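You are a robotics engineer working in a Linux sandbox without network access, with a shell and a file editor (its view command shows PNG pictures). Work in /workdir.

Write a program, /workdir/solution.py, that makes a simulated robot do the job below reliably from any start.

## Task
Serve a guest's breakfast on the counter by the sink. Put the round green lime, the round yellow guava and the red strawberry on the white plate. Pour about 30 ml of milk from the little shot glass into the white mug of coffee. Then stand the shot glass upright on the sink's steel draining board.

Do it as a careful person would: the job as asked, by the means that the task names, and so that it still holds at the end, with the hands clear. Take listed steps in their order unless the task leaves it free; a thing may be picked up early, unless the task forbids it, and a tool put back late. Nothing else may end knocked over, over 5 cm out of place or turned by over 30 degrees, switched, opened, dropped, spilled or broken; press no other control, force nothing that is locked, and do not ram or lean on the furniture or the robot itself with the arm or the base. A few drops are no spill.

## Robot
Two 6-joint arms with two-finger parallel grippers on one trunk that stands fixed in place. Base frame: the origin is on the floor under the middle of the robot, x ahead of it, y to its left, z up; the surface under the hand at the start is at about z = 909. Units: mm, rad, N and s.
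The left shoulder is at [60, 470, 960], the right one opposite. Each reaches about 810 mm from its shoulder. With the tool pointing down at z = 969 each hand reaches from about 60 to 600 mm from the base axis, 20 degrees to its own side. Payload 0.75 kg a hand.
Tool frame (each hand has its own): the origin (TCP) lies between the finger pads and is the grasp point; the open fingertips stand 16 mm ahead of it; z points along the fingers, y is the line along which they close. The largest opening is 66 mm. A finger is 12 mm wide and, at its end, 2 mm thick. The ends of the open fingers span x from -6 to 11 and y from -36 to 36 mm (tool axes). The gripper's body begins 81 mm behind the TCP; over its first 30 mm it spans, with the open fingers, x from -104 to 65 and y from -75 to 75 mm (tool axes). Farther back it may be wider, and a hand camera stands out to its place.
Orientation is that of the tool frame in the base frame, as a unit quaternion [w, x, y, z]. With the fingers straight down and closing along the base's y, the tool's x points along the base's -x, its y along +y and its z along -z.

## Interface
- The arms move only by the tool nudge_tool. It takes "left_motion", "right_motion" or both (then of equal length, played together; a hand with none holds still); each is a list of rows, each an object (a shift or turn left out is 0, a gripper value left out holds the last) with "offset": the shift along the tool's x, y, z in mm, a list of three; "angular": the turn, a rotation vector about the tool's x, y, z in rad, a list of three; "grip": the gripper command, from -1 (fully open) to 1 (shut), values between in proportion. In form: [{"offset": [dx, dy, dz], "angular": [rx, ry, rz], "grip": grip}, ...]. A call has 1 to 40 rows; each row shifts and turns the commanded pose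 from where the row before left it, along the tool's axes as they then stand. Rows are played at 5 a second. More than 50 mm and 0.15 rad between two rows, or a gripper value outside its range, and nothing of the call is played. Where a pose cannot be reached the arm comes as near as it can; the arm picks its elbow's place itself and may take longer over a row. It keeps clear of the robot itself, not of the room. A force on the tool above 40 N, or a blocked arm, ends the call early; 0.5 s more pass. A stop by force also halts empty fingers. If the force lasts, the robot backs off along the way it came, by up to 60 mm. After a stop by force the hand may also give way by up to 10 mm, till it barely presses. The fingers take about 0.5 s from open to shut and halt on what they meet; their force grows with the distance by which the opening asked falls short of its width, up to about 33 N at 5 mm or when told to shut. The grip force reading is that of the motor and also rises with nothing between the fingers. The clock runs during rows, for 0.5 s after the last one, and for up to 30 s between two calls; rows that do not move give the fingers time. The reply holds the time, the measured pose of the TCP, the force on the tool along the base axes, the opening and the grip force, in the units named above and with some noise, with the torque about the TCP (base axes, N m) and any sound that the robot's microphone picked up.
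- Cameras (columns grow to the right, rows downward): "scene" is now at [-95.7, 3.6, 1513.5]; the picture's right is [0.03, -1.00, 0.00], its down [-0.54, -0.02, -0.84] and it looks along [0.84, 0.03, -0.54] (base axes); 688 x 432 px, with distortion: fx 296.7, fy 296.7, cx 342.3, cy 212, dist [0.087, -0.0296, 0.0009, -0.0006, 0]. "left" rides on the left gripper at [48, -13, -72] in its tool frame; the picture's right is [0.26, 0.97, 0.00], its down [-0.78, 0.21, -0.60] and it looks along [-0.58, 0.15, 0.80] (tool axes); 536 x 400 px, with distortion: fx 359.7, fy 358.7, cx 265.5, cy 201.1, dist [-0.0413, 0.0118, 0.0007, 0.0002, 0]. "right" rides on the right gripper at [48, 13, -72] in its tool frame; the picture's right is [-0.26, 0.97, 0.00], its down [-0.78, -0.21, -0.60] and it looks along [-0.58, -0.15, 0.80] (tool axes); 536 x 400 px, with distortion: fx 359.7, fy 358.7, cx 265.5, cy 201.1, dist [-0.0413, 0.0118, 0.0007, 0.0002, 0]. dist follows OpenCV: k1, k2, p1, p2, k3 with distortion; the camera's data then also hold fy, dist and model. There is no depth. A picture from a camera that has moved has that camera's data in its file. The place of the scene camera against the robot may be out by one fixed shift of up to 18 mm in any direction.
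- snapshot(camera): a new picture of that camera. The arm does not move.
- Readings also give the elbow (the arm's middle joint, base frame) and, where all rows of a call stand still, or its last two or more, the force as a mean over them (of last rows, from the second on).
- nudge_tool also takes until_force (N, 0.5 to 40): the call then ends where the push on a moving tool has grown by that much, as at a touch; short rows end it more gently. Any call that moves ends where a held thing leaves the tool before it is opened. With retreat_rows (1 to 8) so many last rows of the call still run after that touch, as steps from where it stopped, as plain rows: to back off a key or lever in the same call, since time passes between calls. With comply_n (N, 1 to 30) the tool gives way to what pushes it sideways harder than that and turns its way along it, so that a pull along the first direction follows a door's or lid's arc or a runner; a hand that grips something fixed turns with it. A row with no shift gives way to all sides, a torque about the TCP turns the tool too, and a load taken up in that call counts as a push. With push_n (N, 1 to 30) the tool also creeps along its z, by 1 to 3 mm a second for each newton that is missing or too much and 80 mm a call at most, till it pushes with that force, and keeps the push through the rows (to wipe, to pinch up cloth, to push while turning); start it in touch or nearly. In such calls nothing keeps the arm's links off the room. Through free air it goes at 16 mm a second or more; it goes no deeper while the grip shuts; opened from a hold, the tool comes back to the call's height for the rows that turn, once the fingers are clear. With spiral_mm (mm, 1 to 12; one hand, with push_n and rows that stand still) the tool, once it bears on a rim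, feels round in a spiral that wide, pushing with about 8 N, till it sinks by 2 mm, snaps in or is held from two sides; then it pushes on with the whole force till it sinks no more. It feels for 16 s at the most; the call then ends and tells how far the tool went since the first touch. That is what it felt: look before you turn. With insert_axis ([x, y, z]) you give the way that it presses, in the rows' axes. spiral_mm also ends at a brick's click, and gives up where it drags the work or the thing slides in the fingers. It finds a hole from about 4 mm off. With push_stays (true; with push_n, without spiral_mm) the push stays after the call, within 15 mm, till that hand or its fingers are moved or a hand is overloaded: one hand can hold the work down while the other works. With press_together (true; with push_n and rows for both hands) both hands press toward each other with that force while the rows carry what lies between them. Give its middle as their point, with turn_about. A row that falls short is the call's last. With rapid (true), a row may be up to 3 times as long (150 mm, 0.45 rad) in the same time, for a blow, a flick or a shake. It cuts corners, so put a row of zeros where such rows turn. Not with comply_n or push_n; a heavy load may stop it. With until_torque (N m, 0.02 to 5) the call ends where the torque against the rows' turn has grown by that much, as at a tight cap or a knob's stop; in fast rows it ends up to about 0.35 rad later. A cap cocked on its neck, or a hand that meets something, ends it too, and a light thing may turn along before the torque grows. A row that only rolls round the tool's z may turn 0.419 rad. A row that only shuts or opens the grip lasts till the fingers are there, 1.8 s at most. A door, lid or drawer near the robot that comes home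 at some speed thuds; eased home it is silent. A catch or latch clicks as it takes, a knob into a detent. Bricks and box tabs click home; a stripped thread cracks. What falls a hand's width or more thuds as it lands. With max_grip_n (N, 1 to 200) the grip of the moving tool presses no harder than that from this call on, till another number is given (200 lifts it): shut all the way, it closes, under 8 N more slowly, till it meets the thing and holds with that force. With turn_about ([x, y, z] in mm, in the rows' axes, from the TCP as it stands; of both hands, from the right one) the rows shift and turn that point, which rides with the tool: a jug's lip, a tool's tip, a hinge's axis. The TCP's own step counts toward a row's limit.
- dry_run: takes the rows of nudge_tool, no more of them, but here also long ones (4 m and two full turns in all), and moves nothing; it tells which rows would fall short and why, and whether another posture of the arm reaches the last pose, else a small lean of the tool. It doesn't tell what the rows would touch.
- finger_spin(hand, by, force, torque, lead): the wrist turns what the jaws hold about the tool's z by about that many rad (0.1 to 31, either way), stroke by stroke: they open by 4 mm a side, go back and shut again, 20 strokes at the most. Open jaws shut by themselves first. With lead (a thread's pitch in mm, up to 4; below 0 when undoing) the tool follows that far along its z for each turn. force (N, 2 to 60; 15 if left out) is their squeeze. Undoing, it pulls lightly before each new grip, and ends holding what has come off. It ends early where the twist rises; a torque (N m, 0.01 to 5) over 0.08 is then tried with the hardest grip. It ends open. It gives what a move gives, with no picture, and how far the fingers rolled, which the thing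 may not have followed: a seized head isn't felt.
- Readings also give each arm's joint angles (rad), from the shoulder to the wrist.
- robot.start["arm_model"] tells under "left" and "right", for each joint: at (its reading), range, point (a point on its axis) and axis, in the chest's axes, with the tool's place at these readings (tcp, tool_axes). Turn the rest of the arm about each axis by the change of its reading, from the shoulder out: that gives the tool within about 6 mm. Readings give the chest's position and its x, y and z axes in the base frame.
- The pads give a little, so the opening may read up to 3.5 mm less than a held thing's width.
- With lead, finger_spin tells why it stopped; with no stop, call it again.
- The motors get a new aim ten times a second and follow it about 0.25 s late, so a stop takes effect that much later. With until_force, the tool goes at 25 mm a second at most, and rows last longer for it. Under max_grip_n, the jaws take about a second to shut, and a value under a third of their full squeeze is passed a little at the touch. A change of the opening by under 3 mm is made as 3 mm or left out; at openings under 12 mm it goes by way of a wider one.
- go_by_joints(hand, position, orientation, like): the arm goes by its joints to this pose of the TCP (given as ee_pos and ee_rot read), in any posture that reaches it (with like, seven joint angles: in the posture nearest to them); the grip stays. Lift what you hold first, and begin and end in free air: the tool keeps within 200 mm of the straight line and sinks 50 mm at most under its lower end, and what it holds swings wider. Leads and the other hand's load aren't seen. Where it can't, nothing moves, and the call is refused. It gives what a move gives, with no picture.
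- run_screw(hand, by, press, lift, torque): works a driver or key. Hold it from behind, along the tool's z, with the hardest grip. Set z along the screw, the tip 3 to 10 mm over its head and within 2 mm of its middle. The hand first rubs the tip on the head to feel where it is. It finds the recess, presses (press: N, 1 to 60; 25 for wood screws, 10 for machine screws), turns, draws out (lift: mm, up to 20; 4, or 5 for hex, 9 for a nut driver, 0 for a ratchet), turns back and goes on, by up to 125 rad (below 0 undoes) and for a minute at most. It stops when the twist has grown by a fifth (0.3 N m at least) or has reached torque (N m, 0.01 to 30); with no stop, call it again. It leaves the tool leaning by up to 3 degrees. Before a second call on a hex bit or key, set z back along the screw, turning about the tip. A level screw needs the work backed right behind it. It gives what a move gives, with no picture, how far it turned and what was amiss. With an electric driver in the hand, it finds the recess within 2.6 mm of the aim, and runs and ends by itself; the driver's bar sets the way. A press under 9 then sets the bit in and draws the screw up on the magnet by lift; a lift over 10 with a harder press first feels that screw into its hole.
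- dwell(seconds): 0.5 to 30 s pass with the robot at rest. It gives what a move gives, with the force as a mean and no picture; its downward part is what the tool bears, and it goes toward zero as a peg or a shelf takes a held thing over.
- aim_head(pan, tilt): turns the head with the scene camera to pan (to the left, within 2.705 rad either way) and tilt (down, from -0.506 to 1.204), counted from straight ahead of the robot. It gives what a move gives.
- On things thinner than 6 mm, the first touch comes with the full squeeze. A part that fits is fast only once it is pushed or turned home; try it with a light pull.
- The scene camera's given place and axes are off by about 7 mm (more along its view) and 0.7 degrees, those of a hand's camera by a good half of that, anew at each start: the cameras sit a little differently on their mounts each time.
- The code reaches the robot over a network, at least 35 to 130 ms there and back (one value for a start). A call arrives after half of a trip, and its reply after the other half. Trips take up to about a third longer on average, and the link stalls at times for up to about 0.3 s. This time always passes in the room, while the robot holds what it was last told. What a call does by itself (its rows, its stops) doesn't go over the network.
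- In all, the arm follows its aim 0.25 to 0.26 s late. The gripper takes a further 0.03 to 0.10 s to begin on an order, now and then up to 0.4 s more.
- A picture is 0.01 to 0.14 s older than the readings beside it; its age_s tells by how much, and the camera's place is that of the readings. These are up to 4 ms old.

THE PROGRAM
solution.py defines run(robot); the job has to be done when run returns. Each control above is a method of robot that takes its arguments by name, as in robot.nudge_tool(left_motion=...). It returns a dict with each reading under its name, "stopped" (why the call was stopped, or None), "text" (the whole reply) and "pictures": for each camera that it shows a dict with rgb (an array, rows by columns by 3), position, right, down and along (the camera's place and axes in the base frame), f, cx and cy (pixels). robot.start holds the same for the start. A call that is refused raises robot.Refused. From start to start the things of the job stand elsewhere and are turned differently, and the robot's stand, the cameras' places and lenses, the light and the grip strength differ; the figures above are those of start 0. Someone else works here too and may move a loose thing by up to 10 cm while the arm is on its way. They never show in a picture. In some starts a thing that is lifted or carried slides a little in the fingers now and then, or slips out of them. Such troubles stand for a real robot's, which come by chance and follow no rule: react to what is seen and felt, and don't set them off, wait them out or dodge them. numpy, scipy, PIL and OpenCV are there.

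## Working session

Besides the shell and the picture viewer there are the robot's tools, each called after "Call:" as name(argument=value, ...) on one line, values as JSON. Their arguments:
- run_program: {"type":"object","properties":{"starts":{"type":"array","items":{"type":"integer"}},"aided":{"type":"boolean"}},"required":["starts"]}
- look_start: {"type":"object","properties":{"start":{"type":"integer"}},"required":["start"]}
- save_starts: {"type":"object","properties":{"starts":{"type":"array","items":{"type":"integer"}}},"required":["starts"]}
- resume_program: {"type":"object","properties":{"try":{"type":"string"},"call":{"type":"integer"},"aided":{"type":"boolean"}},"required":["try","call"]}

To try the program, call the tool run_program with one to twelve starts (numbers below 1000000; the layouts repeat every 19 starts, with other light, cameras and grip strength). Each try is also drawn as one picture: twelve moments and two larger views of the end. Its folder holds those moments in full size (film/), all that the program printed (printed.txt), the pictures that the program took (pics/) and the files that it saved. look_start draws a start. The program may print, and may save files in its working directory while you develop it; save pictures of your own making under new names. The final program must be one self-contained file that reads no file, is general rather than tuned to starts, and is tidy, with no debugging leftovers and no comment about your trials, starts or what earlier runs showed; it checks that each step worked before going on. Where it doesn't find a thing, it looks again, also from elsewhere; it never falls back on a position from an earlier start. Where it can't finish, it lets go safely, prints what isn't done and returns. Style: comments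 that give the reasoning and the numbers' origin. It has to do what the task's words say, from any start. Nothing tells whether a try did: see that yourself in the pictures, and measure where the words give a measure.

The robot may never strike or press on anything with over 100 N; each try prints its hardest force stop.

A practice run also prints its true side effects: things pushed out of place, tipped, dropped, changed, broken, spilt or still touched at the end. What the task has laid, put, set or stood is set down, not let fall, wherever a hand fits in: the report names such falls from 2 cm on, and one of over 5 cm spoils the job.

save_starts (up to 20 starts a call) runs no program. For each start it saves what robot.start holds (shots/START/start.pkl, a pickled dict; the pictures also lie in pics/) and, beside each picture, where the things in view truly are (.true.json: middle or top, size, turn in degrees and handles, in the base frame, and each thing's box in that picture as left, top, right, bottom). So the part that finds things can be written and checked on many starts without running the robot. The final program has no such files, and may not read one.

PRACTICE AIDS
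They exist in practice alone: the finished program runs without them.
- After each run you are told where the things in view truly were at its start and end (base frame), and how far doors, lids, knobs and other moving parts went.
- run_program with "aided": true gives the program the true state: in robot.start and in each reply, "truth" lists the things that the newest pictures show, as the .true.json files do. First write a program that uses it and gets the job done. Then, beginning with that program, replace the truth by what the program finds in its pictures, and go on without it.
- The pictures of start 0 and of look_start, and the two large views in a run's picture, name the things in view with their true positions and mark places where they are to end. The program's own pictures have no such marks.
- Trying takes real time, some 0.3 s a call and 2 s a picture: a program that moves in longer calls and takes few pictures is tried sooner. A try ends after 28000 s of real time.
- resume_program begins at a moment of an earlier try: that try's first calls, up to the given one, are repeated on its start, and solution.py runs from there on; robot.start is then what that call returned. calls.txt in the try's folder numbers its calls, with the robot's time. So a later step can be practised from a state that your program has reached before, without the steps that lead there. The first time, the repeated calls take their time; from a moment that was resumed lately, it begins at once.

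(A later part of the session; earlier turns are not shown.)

```bash
cd /workdir && ls && cat mk.sh && wc -l dev/p*.py && cat dev/p1*.py
```

```text
dev
dev_old1
dev_old2
dev_old3
dev_old4
glassfit.pkl
glassset.pkl
mk.sh
pics
runs
sceneset.pkl
shots
solution.py
start0
tab.py
tiltrows.pkl
#!/bin/bash
cd /workdir; cat dev/p1.py dev/p2.py dev/p3.py dev/p4.py dev/p5.py "$@" > solution.py; python3 -c "import ast;ast.parse(open('solution.py').read())"; wc -l solution.py
  182 dev/p1.py
  277 dev/p2.py
  186 dev/p3.py
  272 dev/p4.py
  714 dev/p5.py
 1631 total
"""Serve breakfast: fruit on the plate, 30 ml of milk in the coffee, glass on the draining board.

The scene camera finds things to within a centimetre or two. The hand cameras then measure them
against the fingers, from close by, where the few degrees that a hand is off no longer count.
The right hand moves the fruit; the left hand pours in steps and reads the milk's level between.
Units: mm, ml, N and rad, in the base frame unless said otherwise.
"""
import math
from contextlib import suppress

import cv2
import numpy as np
from scipy.optimize import brentq
from scipy.spatial.transform import Rotation

# ---------------------------------------------------------------------------------------------
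# The things' measured sizes. Heights count from the counter.

COUNTER = 923.0                       # height of the counter and of the draining board
UP = np.array([0.0, 0.0, 1.0])
FRUITS = {                            # length, width, height
    "lime": (45.0, 39.0, 41.0),
    "guava": (50.0, 44.0, 46.0),
    "strawberry": (37.0, 29.0, 29.0),
}
PLATE_RADIUS, PLATE_HEIGHT = 94.5, 23.0
PLATE_SEEMS = 98.6                    # its radius to a true scene camera, with blur and shadow
PLATE_FLAT, PLATE_FLOOR = 52.0, 8.0                      # its flat middle: radius, height
MUG_RADIUS, MUG_BORE, MUG_HEIGHT = 40.0, 36.0, 88.0      # outer and inner radius, height
HANDLE_REACH, HANDLE_TOP = 78.0, 78.0                    # from the mug's axis; height
BOTTLE_RADIUS, BOTTLE_HEIGHT = 33.0, 243.0
GLASS_HEIGHT, GLASS_RIM, GLASS_FOOT = 80.0, 20.0, 16.5   # outer radii at the rim and the foot
GLASS_FLOOR = 12.0                    # the milk begins above the thick foot
GLASS_WALL = 3.1                      # from the bore: half way up, 1 mm of level is 0.77 ml
BOARD_FROM_CORNER = (125.0, 100.0)    # the board's middle, from the steel's front right corner
BASIN_FROM_CORNER = 205.0             # the basin's right edge, from the steel's
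CLUTTER_HEIGHT = 70.0                 # the hot plate, the tallest thing round the fruit

# The outline of a fingertip as the hand camera sees it: (x, y beyond the pad's face, z), tool axes.
FINGERTIP = np.array([(11.2, 9.3, 0.0), (8.4, 0.0, 16.0), (-1.6, 0.0, 16.0), (-4.6, 0.0, 0.0)])
FINGER_FACE = np.array([(8.0, 3.0, 5.0), (0.0, 1.0, 8.0), (0.0, 1.0, -15.0), (10.0, 4.0, -15.0)])
FINGER_GREY = np.array([1.05, 1.0, 0.92])     # its colour, as the mean of many cameras sees it
WHITE = np.full(3, 225.0)                     # a lit white wall in a well exposed picture


class Trouble(Exception):
    """A step did not work as meant; whoever catches this looks again or gives up."""


# ---------------------------------------------------------------------------------------------
# Geometry

def unit(v):
    return v / np.linalg.norm(v, axis=-1, keepdims=True)


def turn(rotvec):
    return Rotation.from_rotvec(rotvec).as_matrix()


def turn_of(matrix):
    return Rotation.from_matrix(matrix).as_rotvec()


def level(heading):
    """The level unit vector with this heading."""
    return np.array([math.cos(heading), math.sin(heading), 0.0])


def heading_of(v):
    return math.atan2(v[1], v[0])


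def apart(a, b):
    """Distance as seen from above."""
    return math.hypot(a[0] - b[0], a[1] - b[1])


def on_counter(xy, height=0.0):
    return np.array([xy[0], xy[1], COUNTER + height])


def tool_axes(heading, pitch):
    """Fingers along the heading and pitched down, closing level, with the camera underneath."""
    z = math.cos(pitch) * level(heading) - math.sin(pitch) * UP
    y = np.cross(UP, level(heading))
    return np.stack([np.cross(y, z), y, z], axis=1)


def arc(radius, height, start=-180.0, stop=180.0, n=24):
    """Points on a level circle; the angles are degrees from x, which faces the camera."""
    a = np.radians(np.linspace(start, stop, n, endpoint=stop - start < 360))
    return np.stack([radius * np.cos(a), radius * np.sin(a), np.full(n, float(height))], axis=1)


def line(a, b, n):
    return np.linspace(np.array(a, float), np.array(b, float), n)


def ramp(x, zero, one):
    """0 at `zero` and 1 at `one`, straight between: a soft threshold."""
    return np.clip((x - zero) / (one - zero), 0.0, 1.0)


# ---------------------------------------------------------------------------------------------
# Pictures

class View:
    """A picture with its camera. `shift` corrects the camera's place, `white` its colour cast."""

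    def __init__(self, picture, shift=0.0, white=WHITE):
        self.rgb = np.asarray(picture["rgb"], np.float32)
        self.eye = np.array(picture["position"], float) + shift
        self.axes = np.stack([picture["right"], picture["down"], picture["along"]], axis=1)
        self.matrix = np.array([[picture["f"], 0, picture["cx"]],
                                [0, picture.get("fy", picture["f"]), picture["cy"]], [0, 0, 1.0]])
        self.dist = np.array(picture.get("dist", np.zeros(5)), float)
        self.set_white(white)

    def set_white(self, white):
        """Colour as logarithms against white, which shade and exposure leave nearly alone."""
        smooth = cv2.GaussianBlur(self.rgb, (0, 0), 0.6)
        r, g, b = np.moveaxis(np.log((smooth + 4) / (white + 4)).astype(np.float32), -1, 0)
        self.red, self.yellow, self.light = r - g, g - b, g

    def project(self, points):
        q = (points - self.eye) @ self.axes
        depth = np.maximum(q[..., 2], 1.0)
        x, y = q[..., 0] / depth, q[..., 1] / depth
        k1, k2, p1, p2, k3 = self.dist
        rr = np.minimum(x * x + y * y, 2.2)      # the lens model folds back beyond the corners
        gain = 1 + rr * (k1 + rr * (k2 + rr * k3))
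        u = x * gain + 2 * p1 * x * y + p2 * (rr + 2 * x * x)
        v = y * gain + 2 * p2 * x * y + p1 * (rr + 2 * y * y)
        return np.stack([u, v], axis=-1) * self.matrix[[0, 1], [0, 1]] + self.matrix[:2, 2]

    def rays(self, pixels):
        flat = cv2.undistortPoints(np.array(pixels, float).reshape(-1, 1, 2), self.matrix, self.dist)
        return unit(np.c_[flat.reshape(-1, 2), np.ones(len(flat))] @ self.axes.T)

    def at_height(self, ray, z):
        return self.eye + ray * (z - self.eye[2]) / min(ray[2], -1e-3)

    def outline(self, points, grow=0):
        """Mask of the convex outline of these points."""
        mask = np.zeros(self.light.shape, np.uint8)
        hull = cv2.convexHull(np.clip(self.project(points), -5000, 5000).round().astype(np.int32))
        cv2.fillConvexPoly(mask, hull, 1)
        return cv2.dilate(mask, np.ones((2 * grow + 1,) * 2, np.uint8)) > 0

    def facing(self, origins, points, axes=UP):
        """Places a round thing's points at each origin, its x facing the camera, z on its axis."""
        axes = np.broadcast_to(axes, origins.shape)
        y = unit(np.cross(axes, self.eye - origins))
        return origins[:, None] + points @ np.stack([np.cross(y, axes), y, axes], axis=1)


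def sample(image, pixels):
    """The image at a table of pixels (rows x columns x 2); NaN outside of it."""
    pixels = np.ascontiguousarray(pixels, np.float32)
    return cv2.remap(np.asarray(image, np.float32), pixels, None, cv2.INTER_LINEAR,
                     borderMode=cv2.BORDER_CONSTANT, borderValue=(math.nan,) * 4)


def row_means(values, hidden=0.0):
    """Mean of each row without its NaNs; `hidden` where over three quarters are NaN."""
    seen = np.isfinite(values).sum(axis=1)
    means = np.nansum(values, axis=1) / np.maximum(seen, 1)
    return np.where(seen * 4 >= values.shape[1], means, hidden)


def best_on_grid(score, x_range, y_range, step):
    """The point of the counter that scores best, by a coarse grid and a fine one round its best."""
    for _ in range(2):
        xs, ys = np.meshgrid(np.arange(*x_range, step), np.arange(*y_range, step))
        spots = np.stack([xs.ravel(), ys.ravel(), np.full(xs.size, COUNTER)], axis=1)
        scores = np.concatenate([score(part) for part in np.array_split(spots, len(spots) // 4000 + 1)])
        best = spots[np.argmax(scores)]
        x_range, y_range = [(c - 1.5 * step, c + 1.5 * step) for c in best[:2]]
        step /= 6
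    return best, float(scores.max())
```

```bash
cd /workdir && cat dev/p2*.py
```

```text
# ---------------------------------------------------------------------------------------------
# Finding things in the scene camera's picture
#
# Against the white wall, (red, yellow) of View.set_white measure: tile (0.25, 0.29), china, milk
# and steel (0.02, 0.03 to 0.10), lime (-0.34, 1.08), guava (0.04, 0.98), strawberry (1.2, 0.23),
# bottle caps (-0.13, 1.07). The thresholds lie about half way between these.

WORK_X, WORK_Y = (200.0, 760.0), (-800.0, 520.0)     # the part of the counter the arms reach
LEFT_Y = (-350.0, WORK_Y[1])                         # and of that, the left arm


def round_about(spot):
    """The part of the counter where a thing may be that someone has moved from this spot."""
    return [(c - 135.0, c + 135.0) for c in spot[:2]]


def fruit_colour(view, name):
    if name == "strawberry":
        return (view.red > 0.62) & (view.light + view.red > -1.3)
    ripe = (view.yellow > 0.66) & (view.light > -1.3)
    if name == "lime":
        return ripe & (view.red < -0.11) & (view.red > -0.75)
    return ripe & (view.red >= -0.11) & (view.red < 0.2)


def blobs(mask, least):
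    """Outlines of the mask's patches, without specks and threads."""
    mask = cv2.morphologyEx(mask.astype(np.uint8), cv2.MORPH_OPEN, np.ones((least, least), np.uint8))
    return [c[:, 0] for c in cv2.findContours(mask, cv2.RETR_EXTERNAL, cv2.CHAIN_APPROX_NONE)[0]]


def cylinder_points(foot, radius, height):
    return foot + np.vstack([arc(radius, 0.0), arc(radius, height)])


class Scene(View):
    """A picture of the counter from afar, balanced on the wall behind it unless `white` is given.

    `hidden` are balls (x, y, z, radius) that fill a hand which stands in the picture.
    """

    def __init__(self, picture, shift=0.0, hidden=(), white=None):
        super().__init__(picture, shift)
        self.set_white(self.wall_colour() if white is None else white)
        tint = np.maximum(np.abs(self.red - 0.02), np.abs(self.yellow - 0.05))
        self.grey = ramp(tint, 0.20, 0.07)
        self.white = self.grey * ramp(self.light, -0.85, -0.35)
        self.pale = self.light - 2.5 * tint       # china about -0.3, steel -0.8, tile -1.2
        self.fruity = ramp(tint, 0.45, 0.65) * ramp(self.light + np.maximum(self.red, 0), -1.6, -1.2)
        self.tile = ramp(self.red, 0.07, 0.16) * ramp(self.red, 0.6, 0.45) * ramp(self.yellow, 0.7, 0.55)
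        for *middle, radius in hidden:
            covered = self.outline(middle + (radius + 4) * np.vstack([arc(1, 0, n=8), UP, -UP]))
            self.white[covered] = self.pale[covered] = self.tile[covered] = np.nan

    def wall_colour(self):
        """The brighter half of the wall above the splashback: the rest is shadows and things."""
        wall = np.array([line((900, -600, z), (900, 600, z), 60) for z in range(1050, 1200, 15)])
        colours = sample(self.rgb, self.project(wall)).reshape(-1, 3)
        colours = colours[np.isfinite(colours[:, 0])]
        brightness = colours.sum(axis=1)
        return np.median(colours[brightness >= np.median(brightness)], axis=0)

    def on(self, image, spots, points):
        """The image at a round thing's points (columns), for the thing standing on each spot (rows)."""
        return sample(image, self.project(self.facing(spots, points)))

    def mean(self, image, spots, points, hidden=0.0):
        return row_means(self.on(image, spots, points), hidden)

    def paler(self, spots, points, than):
        """0 to 1 for each pair of points: is the first clearly the paler? Exposure cancels out."""
        return ramp(self.on(self.pale, spots, points) - self.on(self.pale, spots, than), 0.1, 0.4)

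    def fruit(self, name):
        """Middle of the patch with the fruit's colour, size and roundness, or None."""
        length, width, height = FRUITS[name]
        best, least = None, 1.0
        for outline in blobs(fruit_colour(self, name), 3):
            rays = self.rays(outline)
            mean_ray = unit(rays.mean(axis=0))
            middle = self.at_height(mean_ray, COUNTER + height / 2)
            if not (WORK_X[0] - 40 < middle[0] < WORK_X[1] and WORK_Y[0] < middle[1] < WORK_Y[1]):
                continue
            side = unit(np.cross(mean_ray, UP))
            flat = rays @ np.stack([side, np.cross(mean_ray, side)], axis=1)
            flat = (flat * np.linalg.norm(middle - self.eye)).astype(np.float32)
            # The outline runs through the edge pixels' middles: one pixel, 2.5 mm, is missing.
            short, long = np.sort(cv2.minAreaRect(flat)[1]) + 2.5
            fill = cv2.contourArea(flat) / max(cv2.contourArea(cv2.convexHull(flat)), 1.0)
            # Smaller is forgiven sooner than larger: another fruit may hide a part of this one.
            misfit = (max((long - length) / 14, (width - long) / 16, 0) ** 2
                      + max((short - length) / 10, (width - short) / 22, 0) ** 2
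                      + max(0.9 - fill, 0) ** 2 / 0.3 ** 2)
            if name != "strawberry":      # the sponge's yellow side carries a dark green pad
                ring = middle + 0.8 * length * (arc(1, 0)[:, :1] * side + arc(1, 0)[:, 1:2] * np.cross(mean_ray, side))
                pad = (self.red < -0.2) & (self.yellow < 0.55) & (self.light < -0.6)
                misfit += 6 * row_means(sample(pad, self.project(ring[None])))[0]
            if misfit < least:
                best, least = middle, misfit
        return best

    def plate(self, area):
        """Foot of the pale disc, bare or with fruit on it, that has tile round its rim, or None."""
        # The gap between the rings allows for 6 % of scale, from an error in the camera's height.
        inside, outside = [arc(PLATE_RADIUS + d, PLATE_HEIGHT - 3, n=32) for d in (-8, 9)]
        floor = np.vstack([arc(70, 14, n=16), arc(35, PLATE_FLOOR, n=8)])
        china = ramp(self.light, -1.4, -1.0) * (1 - self.tile)
        china_or_fruit = np.maximum(china, self.fruity)

        def score(spots):
            rim = self.paler(spots, inside, outside) * self.on(china, spots, inside)
            # Where the hot plate stands close behind, there is shade in the place of tile.
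            rim *= 0.4 + 0.6 * self.on(self.tile, spots, outside)
            return row_means(rim) * self.mean(china_or_fruit, spots, floor, 0.8) ** 2
        spot, value = best_on_grid(score, *area, 8.0)
        return spot if value > 0.5 else None

    def plate_rim(self, foot):
        """The plate's foot and seeming radius, from where the white ends along 72 spokes."""
        radii, spokes = np.arange(75.0, 120.0, 0.5), arc(1, 0, n=72)
        pixels = self.project(foot + PLATE_HEIGHT * UP + spokes[:, None] * radii[:, None])
        whiteness = sample(self.light - 2 * self.red - self.yellow, pixels) + 0 * sample(self.white, pixels)
        slope = np.gradient(cv2.GaussianBlur(whiteness, (9, 1), 2), axis=1)
        seen = np.isfinite(slope).all(axis=1)
        if seen.sum() < 30:
            return foot, PLATE_SEEMS
        ends, terms = radii[slope[seen].argmin(axis=1)], np.c_[np.ones(72), spokes[:, :2]][seen]
        weights = np.ones(len(ends))
        for _ in range(6):                # spokes that end on a fruit or a shadow count less
            fit = np.linalg.lstsq(terms * weights[:, None], ends * weights, rcond=None)[0]
            weights = 1 / np.hypot(1, (ends - terms @ fit) / 4)
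        return foot + (fit[1], fit[2], 0.0), fit[0]

    def mug(self, area, plate):
        """Foot of the pale cylinder, beside the plate, whose rim goes round a darker inside, or None.

        From afar the near wall hides the coffee, but the shade in the mug shows even then.
        """
        wall = np.vstack([arc(MUG_RADIUS - 1, z, -55, 55, 6) for z in (30, 55, 78)])
        front, front_bore = arc(MUG_RADIUS, MUG_HEIGHT - 10, -60, 60, 8), arc(24, MUG_HEIGHT, -60, 60, 8)
        back, back_bore = arc(MUG_RADIUS - 2, MUG_HEIGHT, 70, 290, 12), arc(25, MUG_HEIGHT, 70, 290, 12)
        inside, outside = [np.vstack([line((0, s * r, 20), (0, s * r, 80), 5) for s in (1, -1)]
                                     + [arc(foot, z, -50, 50, 6)])
                           for r, foot, z in ((32, MUG_RADIUS, 16), (47, 46, 0))]
        china = ramp(self.pale, -0.9, -0.5)

        def score(spots):
            mouth, rim, outline = [row_means(self.paler(spots, *pairs), 0.5) for pairs in (
                (front, front_bore), (back, back_bore), (inside, outside))]
            plain = self.mean(china, spots, wall) * (1 - self.mean(self.fruity, spots, back_bore))
            free = plate is None or np.linalg.norm(spots - plate, axis=1) > PLATE_RADIUS + 15
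            return free * plain ** 2 * mouth * np.sqrt(rim * outline)
        spot, value = best_on_grid(score, *area, 5.0)
        return spot if value > 0.5 else None

    def handle(self, mug):
        """Headings where the handle may stick out: all where no bare tile shows in its place."""
        loop = np.array([(58, 0, 71), (68, 0, 62), (72, 0, 48), (68, 0, 34), (58, 0, 24)], float)
        headings = np.radians(np.arange(0, 360, 10))
        points = np.array([mug + loop @ turn(h * UP).T for h in headings])
        return headings[row_means(sample(self.white, self.project(points))) > 0.45]

    def bottles(self):
        """Feet of the bottles: a yellow-green cap with a white and green label right under it."""
        cap = ramp(self.yellow, 0.5, 0.85) * ramp(self.red, 0.1, 0.0) * ramp(self.light, -1.2, -0.8)
        label = np.maximum(self.white, ramp(self.red, -0.05, -0.25))
        top = np.vstack([arc(13, BOTTLE_HEIGHT - 3, n=12), arc(15, BOTTLE_HEIGHT - 13, -70, 70, 6)])
        body = np.vstack([arc(BOTTLE_RADIUS - 3, z, -70, 70, 5) for z in range(20, 150, 20)])
        found = []
        while len(found) < 4:
            def score(spots):
                free = np.ones(len(spots))
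                for other in found:
                    free *= np.linalg.norm(spots - other, axis=1) > 1.6 * BOTTLE_RADIUS
                return free * self.mean(cap, spots, top) * self.mean(label, spots, body)
            spot, value = best_on_grid(score, (WORK_X[0], 860), WORK_Y, 9.0)
            if value < 0.4:
                break
            found.append(spot)
        return found

    def glass(self, area, mug, others):
        """Foot of the small white body that stands out from all round it, or None.

        `others` are (foot, radius) of things where the glass cannot stand. The mug may hide a part.
        """
        milky = np.clip(self.light, -1.2, 0.0) - 0.7 * (1 - self.grey)
        hidden = milky.copy()
        if mug is not None:
            hidden[self.outline(cylinder_points(mug, MUG_RADIUS, MUG_HEIGHT), 1)] = np.nan
        body = np.vstack([arc(14, z, -50, 50, 4) for z in (17, 28, 39, 50)] + [arc(8, 62, n=4)])
        left, right = [line((0, s * 21, 15), (0, s * 24, 65), 7) for s in (1, -1)]
        below, above = arc(18, 4, -45, 45, 6), arc(22, 76, 135, 225, 6)

        def score(spots):
            values = sample(hidden, self.project(self.facing(spots, body)))
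            inner = row_means(values, -2.0)
            spread = row_means(np.abs(values - inner[:, None]))
            gaps = np.array([np.minimum(inner - self.mean(hidden, spots, part, -0.9), 1.0)
                             for part in (left, right, below, above)])
            total = gaps.mean(axis=0) + 0.5 * gaps[:2].min(axis=0) - 2 * spread + 0.5 * inner
            for foot, radius in others:
                total -= 2.0 * (np.linalg.norm(spots - foot, axis=1) < radius + 12)
            return total
        spot, value = best_on_grid(score, *area, 5.0)
        return spot - 4 * level(heading_of(spot - self.eye)) if value > 0.6 else None

    def board(self, in_front):
        """Middle of the draining board, from the corner where the sink's steel meets the tiles.

        `in_front` are (foot, radius, height) of things that may hide the steel's edges.
        """
        tile = self.tile.copy()
        for thing in in_front:
            tile[self.outline(cylinder_points(*thing), 3)] = np.nan

        def edges(d):     # points d inside the steel's front edge, its right edge and the basin's
            return (line((d, 5, 0), (d, 330, 0), 24), line((5, d, 0), (170, d, 0), 24),
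                    line((150, BASIN_FROM_CORNER + d, 0), (350, BASIN_FROM_CORNER + d, 0), 16))

        def score(spots):
            front, right, basin = [
                sample(image, self.project(spots[:, None] + outer)) - sample(image, self.project(spots[:, None] + inner))
                for image, outer, inner in zip((tile, tile, self.pale), edges(-8.0), edges(8.0))]
            return row_means(front) * (row_means(right, 0.3) + row_means(ramp(basin, 0.1, 0.4))) / 2
        corner, value = best_on_grid(score, WORK_X, (-100.0, WORK_Y[1]), 6.0)
        return corner + (*BOARD_FROM_CORNER, 0.0) if value > 0.35 else None

    def clutter(self, known):
        """Distance from each 4 mm cell of the counter to where anything but tile shows.

        `known` are (foot, radius, height) of things that are reckoned with by their own shapes.
        """
        other = (self.red < 0.14) | (self.yellow > 0.66) | (self.red > 0.62) | (self.light < -1.7)
        for thing in known:
            other &= ~self.outline(cylinder_points(*thing), 2)
        xs, ys = np.meshgrid(np.arange(*WORK_X, 4.0), np.arange(*WORK_Y, 4.0), indexing="ij")
        cells = sample(other, self.project(np.stack([xs, ys, np.full(xs.shape, COUNTER)], axis=-1))) > 0.5
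        cells = cv2.morphologyEx(cells.astype(np.uint8), cv2.MORPH_OPEN, np.ones((4, 4), np.uint8))
        return 4.0 * cv2.distanceTransform(1 - cells, cv2.DIST_L2, 5)

    def things(self, not_glass=()):
        """Feet of all the things of the job that show, by name, and the board's middle.

        `not_glass` are spots where a closer look has shown that the glass is not.
        """
        found = {"board": self.board([])}
        # Things stand behind the counter's front edge, in front of which the floor shows.
        front = WORK_X[0] if found["board"] is None else found["board"][0] - BOARD_FROM_CORNER[0] - 30
        depth = min(front, WORK_X[1] - 100), WORK_X[1]
        found["plate"] = self.plate((depth, WORK_Y))
        if found["plate"] is not None:
            found["plate"] = self.plate_rim(found["plate"])[0]
        found["mug"] = self.mug((depth, LEFT_Y), found["plate"])
        in_front = [(found["mug"], MUG_RADIUS, MUG_HEIGHT)] if found["mug"] is not None else []
        # A bottle's white label looks like a glass that stands behind the bottle.
        taken = [(foot + behind * level(heading_of(foot - self.eye)), BOTTLE_RADIUS)
                 for foot in self.bottles() for behind in (0, 50, 100)]
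        taken += [thing[:2] for thing in in_front] + [(spot, GLASS_RIM) for spot in not_glass]
        taken += [(found["plate"], PLATE_RADIUS)] if found["plate"] is not None else []
        found["glass"] = self.glass((depth, LEFT_Y), found["mug"], taken)
        in_front += [(found["glass"], GLASS_RIM, GLASS_HEIGHT)] if found["glass"] is not None else []
        found["board"] = self.board(in_front)
        return {**{name: foot for name, foot in found.items() if foot is not None},
                **self.fruits(found["plate"])}

    def fruits(self, plate):
        """Feet of the fruits that show, by name. One that lies on the plate is that much higher."""
        found = {}
        for name in FRUITS:
            middle = self.fruit(name)
            if middle is not None:
                if plate is not None and apart(middle, plate) < PLATE_RADIUS:
                    middle = self.at_height(unit(middle - self.eye), middle[2] + PLATE_FLOOR)
                found[name] = on_counter(middle)
        return found
```

```bash
cd /workdir && cat dev/p3.py dev/p4.py
```

```text
# ---------------------------------------------------------------------------------------------
# Measuring things in a hand camera's picture

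def best_fit(score, spread):
    """The parameters round zero that score best, and their score.

    Random trials, thickest near zero; the best 60 breed the next round with less scatter, while
    the edges that `score(trials, reach)` compares narrow from 3 px to 1.5 px.
    """
    rng = np.random.default_rng(0)
    spread = np.array(spread, float)
    trials = rng.normal(size=(4000, len(spread))) * spread * rng.uniform(0.1, 1.2, (4000, 1))
    for i, reach in enumerate((3.0, 3.0, 2.5, 2.0, 2.0, 1.5, 1.5, 1.5)):
        scores = score(trials, reach)
        ranks = np.argsort(0.004 * ((trials / spread) ** 2).sum(axis=1) - scores)[:60]
        best, value = trials[ranks[0]], float(scores[ranks[0]])
        parents = trials[ranks]
        scatter = 0.25 * 0.65 ** i * np.cov(parents.T) + np.diag((0.15 * 0.6 ** i * spread) ** 2)
        children = np.repeat(parents, 19, axis=0)
        trials = np.vstack([parents, children + rng.multivariate_normal(0 * spread, scatter, len(children))])
    return best, value


def path(corners, n):
    """A polyline with n pieces between each two corners."""
    return np.vstack([corners[:1]] + [line(a, b, n + 1)[1:] for a, b in zip(corners, corners[1:])])


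def glass_radius(height):
    return GLASS_FOOT + (GLASS_RIM - GLASS_FOOT) * height / GLASS_HEIGHT


def glass_wall(angle, low, high, n, inset=0.0):
    """Points up the glass's wall, this many degrees round from the camera's side."""
    return line(*[arc(glass_radius(z) - inset, z, angle, angle, 1)[0] for z in (low, high)], n)


def milk_edge(height, n):
    """The near side of a level circle in the glass, which the wall's refraction flattens."""
    radius = glass_radius(height)
    return arc(1, height, -70, 70, n) * (radius - 2.0, radius - 0.8, 1)


class CloseUp(View):
    """A hand camera's picture, with the pose (tcp, hand) that the hand had."""

    def __init__(self, picture, tcp, hand, shift=(0, 0, 0), white=WHITE):
        super().__init__(picture, hand @ shift, white)
        self.tcp, self.hand = tcp, hand
        self.colour = np.dstack([self.light, self.red, self.yellow])
        # Which way the edges run, as a vector at twice their angle, so that both flanks of a thin
        # line add up while print and grain cancel. Taken against the contrast nearby, it is about 1
        # long on any sharp edge; soft shadows, with under 2 % of change a pixel, fade out.
        dx, dy = [cv2.Sobel(self.colour, cv2.CV_32F, *d, scale=1 / 8) for d in ((1, 0), (0, 1))]
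        xx, xy, yy = [(a * b).sum(axis=2) for a, b in ((dx, dx), (dx, dy), (dy, dy))]
        nearby = 2 * cv2.GaussianBlur(xx + yy, (0, 0), 3.0) + 0.02 ** 2
        self.edges = np.dstack([yy - xx, -2 * xy]) / nearby[..., None]
        self.blurs = {}

    def blurred(self, name, by):
        if (name, by) not in self.blurs:
            self.blurs[name, by] = cv2.GaussianBlur(getattr(self, name), (0, 0), by)
        return self.blurs[name, by]

    def pieces(self, curves):
        """Middle and direction, in the picture, of each piece (columns) of each curve (rows)."""
        pixels = self.project(curves)
        return (pixels[:, 1:] + pixels[:, :-1]) / 2, unit(np.diff(pixels, axis=1) + 1e-9)

    def step_across(self, curves, reach):
        """For each piece, how much lighter the picture is to its right than to its left."""
        middles, ways = self.pieces(curves)
        light, aside = self.blurred("light", reach / 2), reach * ways[..., ::-1] * (-1, 1)
        return sample(light, middles + aside) - sample(light, middles - aside)

    def along(self, curves, reach):
        """For each piece, from 1 where an edge runs along it to -1 where one crosses it."""
        middles, ways = self.pieces(curves)
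        (u, v), blur = np.moveaxis(ways, -1, 0), reach - 0.5
        edges = sample(self.blurred("edges", blur), middles) * math.hypot(1, blur / 1.3)
        return np.clip(edges[..., 0] * (u * u - v * v) + edges[..., 1] * 2 * u * v, -1, 1)

    def camera_white(self, opening):
        """This camera's white, with the fingers' inner faces for a grey card."""
        faces = [(FINGER_FACE + (0, opening / 2, 0)) * (1, side, 1) for side in (1, -1)]
        left, right = [self.outline(self.tcp + face @ self.hand.T) for face in faces]
        cast = np.median(self.rgb[left | right], axis=0) / FINGER_GREY + 1
        return WHITE * np.clip(cast / cast[1], 0.85, 1.15)

    def camera_shift(self, opening):
        """Where the camera really sits (tool axes), from the outlines of the open fingertips."""
        def score(shifts, reach):
            total = 0.0
            for side in (1, -1):
                tip = (path(FINGERTIP, 6) + (0, opening / 2, 0)) * (1, side, 1)
                steps = self.step_across(self.tcp + (tip - shifts[:, None]) @ self.hand.T, reach)
                total += row_means(np.tanh(side * steps)) / 2
            return total
        return best_fit(score, (4.0, 4.0, 4.0))

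    def glass_score(self, feet, axes, reach, filled):
        """How well glasses with these feet and axes, with milk up to `filled`, fit the picture."""
        def placed(points):
            return self.facing(feet, points, axes)

        def mean(values, outside=0.4):    # a part outside the picture speaks neither for nor against
            return np.nan_to_num(values, nan=outside).mean(axis=1)

        # The outline is where the rays graze the wall, a little to the camera's side of its middle.
        graze = math.degrees(math.acos(GLASS_RIM / apart(self.eye, feet[0])))
        left, right = [mean(self.along(placed(glass_wall(a, GLASS_FLOOR, 78, 16, 0.4)), reach))
                       for a in (graze, -graze)]
        bottom = placed(milk_edge(GLASS_FLOOR, 17))       # with the lighter milk above it
        floor = mean(self.along(bottom, reach) * ~(self.step_across(bottom, reach) > 0))
        # The rim shows as a band 0.8 mm wide. Seen edge on, its far half is no further evidence,
        # and a line that runs on beside the glass belongs to something behind it.
        near, far = [mean(self.along(placed(arc(GLASS_RIM - 0.8, GLASS_HEIGHT - 0.4, *part)), reach + 0.4))
                     for part in ((-75, 75, 21), (115, 245, 17))]
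        slope = np.sum(unit(feet + GLASS_HEIGHT * axes - self.eye) * axes, axis=1)
        far = 0.35 + (far - 0.35) * ramp(np.abs(slope), 0.007, 0.035)
        for side in (1, -1):
            beside = placed(line((0, side * 22, GLASS_HEIGHT), (0, side * 32, GLASS_HEIGHT), 5))
            near -= 0.3 * np.maximum(mean(self.along(beside, 3.0), 0.0), 0)
        # The milk is plain: of no colour, and crossed by no edge.
        milk = [placed(glass_wall(a, GLASS_FLOOR + 4, filled - 3, 20)) for a in (-40, 0, 40)]
        crossed = np.mean([np.nan_to_num(-self.along(part, 3.0)).max(axis=1) for part in milk], axis=0)
        light, red, yellow = np.moveaxis(sample(self.colour, self.project(np.hstack(milk)[:, ::3])), -1, 0)
        plain = ramp(np.hypot(red - 0.04, yellow - 0.08), 0.30, 0.15) * ramp(light, -1.8, -1.2)
        total = left + right + np.minimum(left, right) + 1.5 * floor + 1.2 * near + 0.8 * far
        return (total - 2 * np.maximum(crossed - 0.2, 0)) / 6.5 * row_means(plain, 0.95)

    def glass(self, foot, axis, spread, filled):
        """Foot, axis and score of the best fitting glass near this one.

        `spread` is how far it may lie ahead, aside and along its axis (mm), and by how much it may
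        be tipped ahead and aside (rad), about the TCP: the hand is off, or the glass swings in it.
        """
        ahead = unit(np.cross(self.hand[:, 1], axis))
        frame = np.stack([ahead, np.cross(axis, ahead), axis])

        def poses(trials):
            tips = Rotation.from_rotvec(trials[:, 3:] @ frame[[1, 0]])
            return self.tcp + tips.apply(foot - self.tcp + trials[:, :3] @ frame), tips.apply(axis)
        best, value = best_fit(lambda trials, reach: self.glass_score(*poses(trials), reach, filled), spread)
        feet, axes = poses(best[None])
        return feet[0], axes[0], value

    def milk_level(self, foot, axis):
        """Height of the milk in this glass, or None: the lowest sharp edge above the plain white.

        The milk's side scores under 0.1 and its edge from 0.25 up; above it anything may show through.
        """
        heights = np.arange(GLASS_FLOOR + 5, GLASS_HEIGHT - 5, 0.25)
        circles = np.array([milk_edge(z, 29) for z in heights])
        scores = np.zeros(len(heights))
        for lean in np.linspace(-0.06, 0.06, 5):          # the glass is plumb to about 3 degrees
            leaning = (circles + lean * circles[..., 1:2] * UP).reshape(-1, 3)
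            curves = self.facing(foot[None], leaning, axis).reshape(circles.shape)
            scores = np.maximum(scores, row_means(self.along(curves, 1.5)))
        sharp = scores > max(0.2, 0.55 * scores.max())
        if not sharp.any():
            return None
        first = int(np.argmax(sharp))
        return float(heights[first + np.argmax(scores[first:first + 8])])

    def fruit(self, name, foot, floor):
        """Foot and long way of the fruit nearest to `foot`, lying `floor` above the counter, or None."""
        length, width, height = FRUITS[name]
        found = []
        for outline in blobs(fruit_colour(self, name), 7):
            rays = self.rays(cv2.convexHull(outline)[:, 0])
            ray = unit(rays.mean(axis=0))
            side = unit(np.cross(ray, self.hand[:, 0]))
            plane = np.stack([side, np.cross(ray, side)], axis=1)
            m = cv2.moments((rays @ plane / (rays @ ray)[:, None]).astype(np.float32) * 1000)
            if m["m00"] <= 0:
                continue
            ray = unit(ray + plane @ (m["m10"], m["m01"]) / m["m00"] / 1000)
            middle = self.at_height(ray, COUNTER + floor + height / 2)
            size = 2 * math.sqrt(m["m00"] / math.pi) / 1000 * np.linalg.norm(middle - self.eye)
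            angle = math.atan2(2 * m["mu11"], m["mu20"] - m["mu02"]) / 2
            along = plane @ (math.cos(angle), math.sin(angle))
            if 0.6 * width < size < 1.3 * length:
                found.append((on_counter(middle), heading_of(along - ray * along[2] / ray[2]), size))
        return min(found, key=lambda f: apart(f[0], foot), default=None)

# ---------------------------------------------------------------------------------------------
# The arms. A pose is (tcp, hand): the TCP's place and the tool's axes as columns.

SHOULDERS = {"left": np.array([60.0, 470.0, 960.0]), "right": np.array([60.0, -470.0, 960.0])}
UPPER_ARM, FOREARM, WRIST_TO_TCP = 305.9, 300.0, 200.0        # from robot.start["arm_model"]
WIDEST = 66.0
PAD = np.array([3.0, 0.0, 0.0])       # the pads' middle in the tool frame, as FINGERTIP shows


def angles_of(side, pose):
    """Waist, shoulder, elbow, forearm roll, wrist bend and wrist roll; zero is straight up."""
    tcp, hand = pose
    wrist = tcp - WRIST_TO_TCP * hand[:, 2] - SHOULDERS[side]
    elbow = math.acos(np.clip((wrist @ wrist - UPPER_ARM ** 2 - FOREARM ** 2)
                              / (2 * UPPER_ARM * FOREARM), -1, 1))
    shoulder = (math.atan2(math.hypot(*wrist[:2]), wrist[2])
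                - math.atan2(FOREARM * math.sin(elbow), UPPER_ARM + FOREARM * math.cos(elbow)))
    waist = heading_of(wrist)
    rest = (turn(waist * UP) @ turn((0, shoulder + elbow, 0))).T @ hand
    return np.array([waist, shoulder, elbow, math.atan2(rest[1, 2], rest[0, 2]),
                     math.acos(np.clip(rest[2, 2], -1, 1)), math.atan2(rest[2, 1], -rest[2, 0])])


def pose_of(side, angles):
    upper = turn(angles[0] * UP) @ turn((0, angles[1], 0))
    fore = upper @ turn((0, angles[2], 0))
    hand = fore @ Rotation.from_euler("ZYZ", angles[3:]).as_matrix()
    return SHOULDERS[side] + UPPER_ARM * upper[:, 2] + FOREARM * fore[:, 2] + WRIST_TO_TCP * hand[:, 2], hand


def strain(side, poses):
    """How far (rad) the worst pose lies outside of where the arm works well; 0 is inside.

    The limits keep 0.15 rad or more from the joints' ends, a stretched elbow and a straight wrist.
    """
    angles = np.array([angles_of(side, pose) for pose in poses])
    low, high = (-2.0, -1.4, 0.35, -1.9, 0.2, -2.85), (2.0, 1.25, 2.7, 1.9, 2.05, 2.85)
    return float(np.maximum(np.maximum(low - angles, angles - high), 0).max())


def shifted(pose, by):
    return pose[0] + by, pose[1]


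def between(poses, step, swing):
    """Poses along the straight lines through `poses`, at most `step` mm and `swing` rad apart."""
    result = []
    for (a, hand_a), (b, hand_b) in zip(poses, poses[1:]):
        rotation = turn_of(hand_a.T @ hand_b)
        n = max(1, math.ceil(max(np.linalg.norm(b - a) / step, np.linalg.norm(rotation) / swing)))
        result += [(a + (b - a) * i / n, hand_a @ turn(rotation * i / n)) for i in range(1, n + 1)]
    return result


def hand_balls(opening):
    """Balls (x, y, z, radius) that fill the hand in its tool frame, measured in pictures of it."""
    finger = [(3, 1, 10, 7), (3, 3, -4, 9)] + [
        (s * x, y, z, r) for s in (1, -1)
        for x, y, z, r in ((8, 7, -20, 10), (17, 11, -38, 13), (24, 14, -58, 15), (18, 14, -75, 16))]
    balls = [(x, s * (opening / 2 + y), z, r) for x, y, z, r in finger for s in (1, -1)]
    balls += [(x, y, -100, 21) for x in (14, -14) for y in (-55, -20, 20, 55)]      # the rail
    balls += [(56, 13, -80, 15), (56, -13, -80, 15), (-82, 0, -105, 30), (-50, 0, -112, 22)]   # camera, bracket
    return np.array(balls + [(0, 0, -140, 36), (0, 0, -175, 36)], float)


class Arm:
    """One arm, moved in absolute poses although the robot takes only steps."""

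    def __init__(self, robot, side):
        self.robot, self.side = robot, side
        self.shoulder = SHOULDERS[side]
        # Up beside the counter, where the hand hides nothing from the scene camera.
        self.home = self.shoulder + (240, 0, 200), tool_axes(0.0, math.pi / 2)
        self.camera_shift, self.camera_fit = np.zeros(3), 0.0
        self.load = np.zeros((0, 4))          # balls that fill the held thing, in the tool frame
        self.read(robot.start)
        self.restart(self.pose)
        self.lost = True                      # the robot's own aim for this arm is not known yet
        self.white = CloseUp(robot.start["pictures"][side], *self.pose).camera_white(self.opening)

    def read(self, reply):
        w, x, y, z = reply[f"{self.side}_ee_rot"]
        self.pose = np.array(reply[f"{self.side}_ee_pos"], float), Rotation.from_quat((x, y, z, w)).as_matrix()
        self.opening = reply[f"{self.side}_opening"]
        self.joints = list(reply[f"{self.side}_joint angles"])
        self.elbow = np.array(reply[f"{self.side}_elbow"], float)

    def restart(self, pose):
        self.goal = self.asked = pose         # where it is meant to be, and what the robot was told
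        self.drag = np.zeros(6)               # each joint's last sense of turning, -1 to 1

    def heading_to(self, point):
        return heading_of(point - self.shoulder)

    def balls(self):
        return np.vstack([hand_balls(self.opening), self.load])

    def call(self, control, **arguments):
        try:
            reply = getattr(self.robot, control)(**arguments)
        except self.robot.Refused as refusal:
            self.restart(self.pose)
            self.lost = True
            raise Trouble(f"the {self.side} arm refused a move: {refusal}") from refusal
        self.read(reply)
        if reply["stopped"]:
            self.restart(self.pose)           # after a stop the robot's own aim is only about here
            self.lost = True
            raise Trouble(f"the {self.side} arm stopped: {reply['stopped']}")

    def regain(self):
        """In free air: makes the robot's aim known again, by the one absolute move, to where it is."""
        if self.lost:
            x, y, z, w = Rotation.from_matrix(self.goal[1]).as_quat()
            self.call("go_by_joints", hand=self.side, position=self.goal[0].tolist(),
                      orientation=[w, x, y, z], like=self.joints)
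            self.restart(self.goal)
            self.lost = False

    def lead(self, pose):
        """How far each joint is told beyond its goal, to make up for most of its friction.

        The joints lag little on their way down. Lifting, the shoulder lags by 0.0045 degrees for each
        mm of reach and the elbow by one degree; the wrist lags by 0.3 either way.
        """
        rising = np.array([0.1, 0.05, 0.1, 0.0, 0.3, 0.0])
        falling = np.array([-0.1, -0.0045 * apart(pose[0], self.shoulder), -0.9, 0.0, -0.3, 0.0])
        return np.radians(falling + (rising - falling) * (self.drag + 1) / 2)

    def play(self, poses, **options):
        rows = []
        for tcp, hand in between([self.asked, *poses], 49.0, 0.149):      # the robot's limits for a row
            rows.append({"offset": ((tcp - self.asked[0]) @ self.asked[1]).tolist(),
                         "angular": turn_of(self.asked[1].T @ hand).tolist()})
            self.asked = tcp, hand
        for first in range(0, len(rows), 40):
            self.call("nudge_tool", **{f"{self.side}_motion": rows[first:first + 40]}, **options)

    def move(self, *poses, step=30.0, swing=0.12):
        """Through the poses in straight lines, with `step` mm and `swing` rad a row at the most."""
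        told = []
        before = angles_of(self.side, self.goal)
        for pose in between([self.goal, *poses], step, swing):
            angles = angles_of(self.side, pose)
            # A joint takes up its friction over the first half degree after it turns round.
            self.drag = np.clip(self.drag + (angles - before) / math.radians(0.25), -1, 1)
            told.append(pose_of(self.side, angles + self.lead(pose)))
            before = angles
        self.goal = poses[-1]
        self.play(told)

    def settle(self, within=2.0):
        """Adds each joint's remaining error to its command till the TCP reads near the goal."""
        for _ in range(5):
            if np.linalg.norm(self.pose[0] - self.goal[0]) < within:
                break
            error = angles_of(self.side, self.goal) - angles_of(self.side, self.pose)
            self.play([pose_of(self.side, angles_of(self.side, self.asked) + error)])

    def grip(self, opening, force=200):
        self.call("nudge_tool", max_grip_n=force,
                  **{f"{self.side}_motion": [{"grip": float(np.clip(1 - 2 * opening / WIDEST, -1, 1))}]})

    def release(self, opening=WIDEST):
        self.grip(opening)
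        self.load = self.load[:0]

    def wait(self, seconds):
        self.call("dwell", seconds=seconds)

    def picture(self):
        return self.robot.snapshot(camera=self.side)["pictures"][self.side]

    def look(self):
        """A close-up by the hand's camera. With open fingers it also refines the camera's place."""
        picture = self.picture()
        if self.opening > WIDEST - 3:
            shift, fit = CloseUp(picture, *self.pose).camera_shift(self.opening)
            if fit > self.camera_fit:
                self.camera_shift, self.camera_fit = shift, fit
        return CloseUp(picture, *self.pose, self.camera_shift, self.white)


# ---------------------------------------------------------------------------------------------
# What stands on the counter, and the ways round it

class Room:
    def __init__(self):
        self.at = {}                  # name: foot, on the counter
        self.handle = []              # headings where the mug's handle may be
        self.bottles = []
        self.clutter = None           # distances on the cells of Scene.clutter
        self.clutter_shift = np.zeros(3)

    def shift(self, by):
        self.at = {name: foot + by for name, foot in self.at.items()}
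        self.bottles = [foot + by for foot in self.bottles]
        self.clutter_shift = self.clutter_shift + by

    def on_plate(self, foot, margin=0.0):
        return "plate" in self.at and apart(foot, self.at["plate"]) < PLATE_RADIUS - margin

    def floor(self, foot):
        """Height above the counter of what a fruit would lie on here. The plate's rim is a cone."""
        if not self.on_plate(foot):
            return 0.0
        return float(np.interp(apart(foot, self.at["plate"]), (PLATE_FLAT, PLATE_RADIUS),
                               (PLATE_FLOOR, PLATE_HEIGHT)))

    def posts(self, without=()):
        """Everything as upright cylinders: (foot, radius, height)."""
        posts = [(foot, *size) for foot in self.bottles
                 for size in ((BOTTLE_RADIUS, 195.0), (18.0, BOTTLE_HEIGHT))]
        for name, foot in self.at.items():
            if name in without:
                continue
            if name in FRUITS:
                posts.append((foot, FRUITS[name][0] / 2, FRUITS[name][2] + self.floor(foot)))
            elif name == "plate":
                posts.append((foot, PLATE_RADIUS, PLATE_HEIGHT))
            elif name == "glass":
                posts.append((foot, GLASS_RIM, GLASS_HEIGHT))
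            elif name == "mug":
                posts.append((foot, MUG_RADIUS, MUG_HEIGHT))
                posts += [(foot + (HANDLE_REACH - 12) * level(h), 10.0, HANDLE_TOP) for h in self.handle]
        return posts

    def gaps(self, balls, poses, without=(), clutter=True):
        """For each pose, the least room between the balls (tool frame) and anything else."""
        points = np.array([tcp + balls[:, :3] @ hand.T for tcp, hand in poses])
        posts = np.array([(*foot[:2], radius, height) for foot, radius, height in self.posts(without)])
        beside = np.linalg.norm(points[..., None, :2] - posts[:, :2], axis=-1) - posts[:, 2]
        above = points[..., 2:] - COUNTER - posts[:, 3]
        if clutter:
            cells = ((points - self.clutter_shift)[..., :2] - (WORK_X[0], WORK_Y[0])) / 4.0
            away = np.nan_to_num(sample(self.clutter, cells[..., ::-1]), nan=100.0)
            beside = np.dstack([beside, away])
            above = np.dstack([above, points[..., 2] - COUNTER - CLUTTER_HEIGHT])
        distance = (np.hypot(np.maximum(beside, 0), np.maximum(above, 0))
                    + np.minimum(np.maximum(beside, above), 0))
        return (distance.min(axis=2) - balls[:, 3]).min(axis=1)

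    def travel(self, arm, goal, room=20.0, without=(), step=30.0):
        """Moves the hand to the goal by the lowest way that leaves `room` round it and its load."""
        start, balls = arm.goal, arm.balls()
        clutter = arm.side == "right"         # the left hand works over the steel, which is flat
        middle = (start[0] + goal[0]) / 2, start[1] @ turn(turn_of(start[1].T @ goal[1]) / 2)
        inward = -level(arm.heading_to(middle[0]))
        ways = [[goal]]
        for rise in (0.0, 15.0, 30.0, 50.0, 80.0, 120.0, 170.0):
            top = max(start[0][2], goal[0][2]) + rise
            first, halfway, last = [shifted(pose, (top - pose[0][2]) * UP) for pose in (start, middle, goal)]
            ways += [[first, shifted(halfway, aside), last, goal]
                     for aside in (0.0, 50 * inward, -50 * inward, 100 * inward)]
            # At full stretch the hand rises and sinks only if it also turns or comes inward meanwhile.
            ways += [[(first[0] + by, halfway[1]), (last[0] + by, halfway[1]), goal]
                     for by in (0.0, 30 * inward)]
        # The ends themselves may be tighter than that, and harder to reach than the arm likes.
        room = min(room, self.gaps(balls, [start, goal], without, clutter).min() - 2)
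        best, most, excused = None, -math.inf, strain(arm.side, [start, goal])
        for way in ways:
            poses = between([start, *way], 15.0, 0.15)
            gap = (self.gaps(balls, poses, without, clutter).min()
                   - 200 * max(strain(arm.side, poses[::3]) - excused, 0))
            if gap > most:
                best, most = way, gap
            if gap >= room:
                break
        if most < min(room, 0.0):
            raise Trouble(f"the {arm.side} hand has no free way")
        arm.move(*best, step=step)
```

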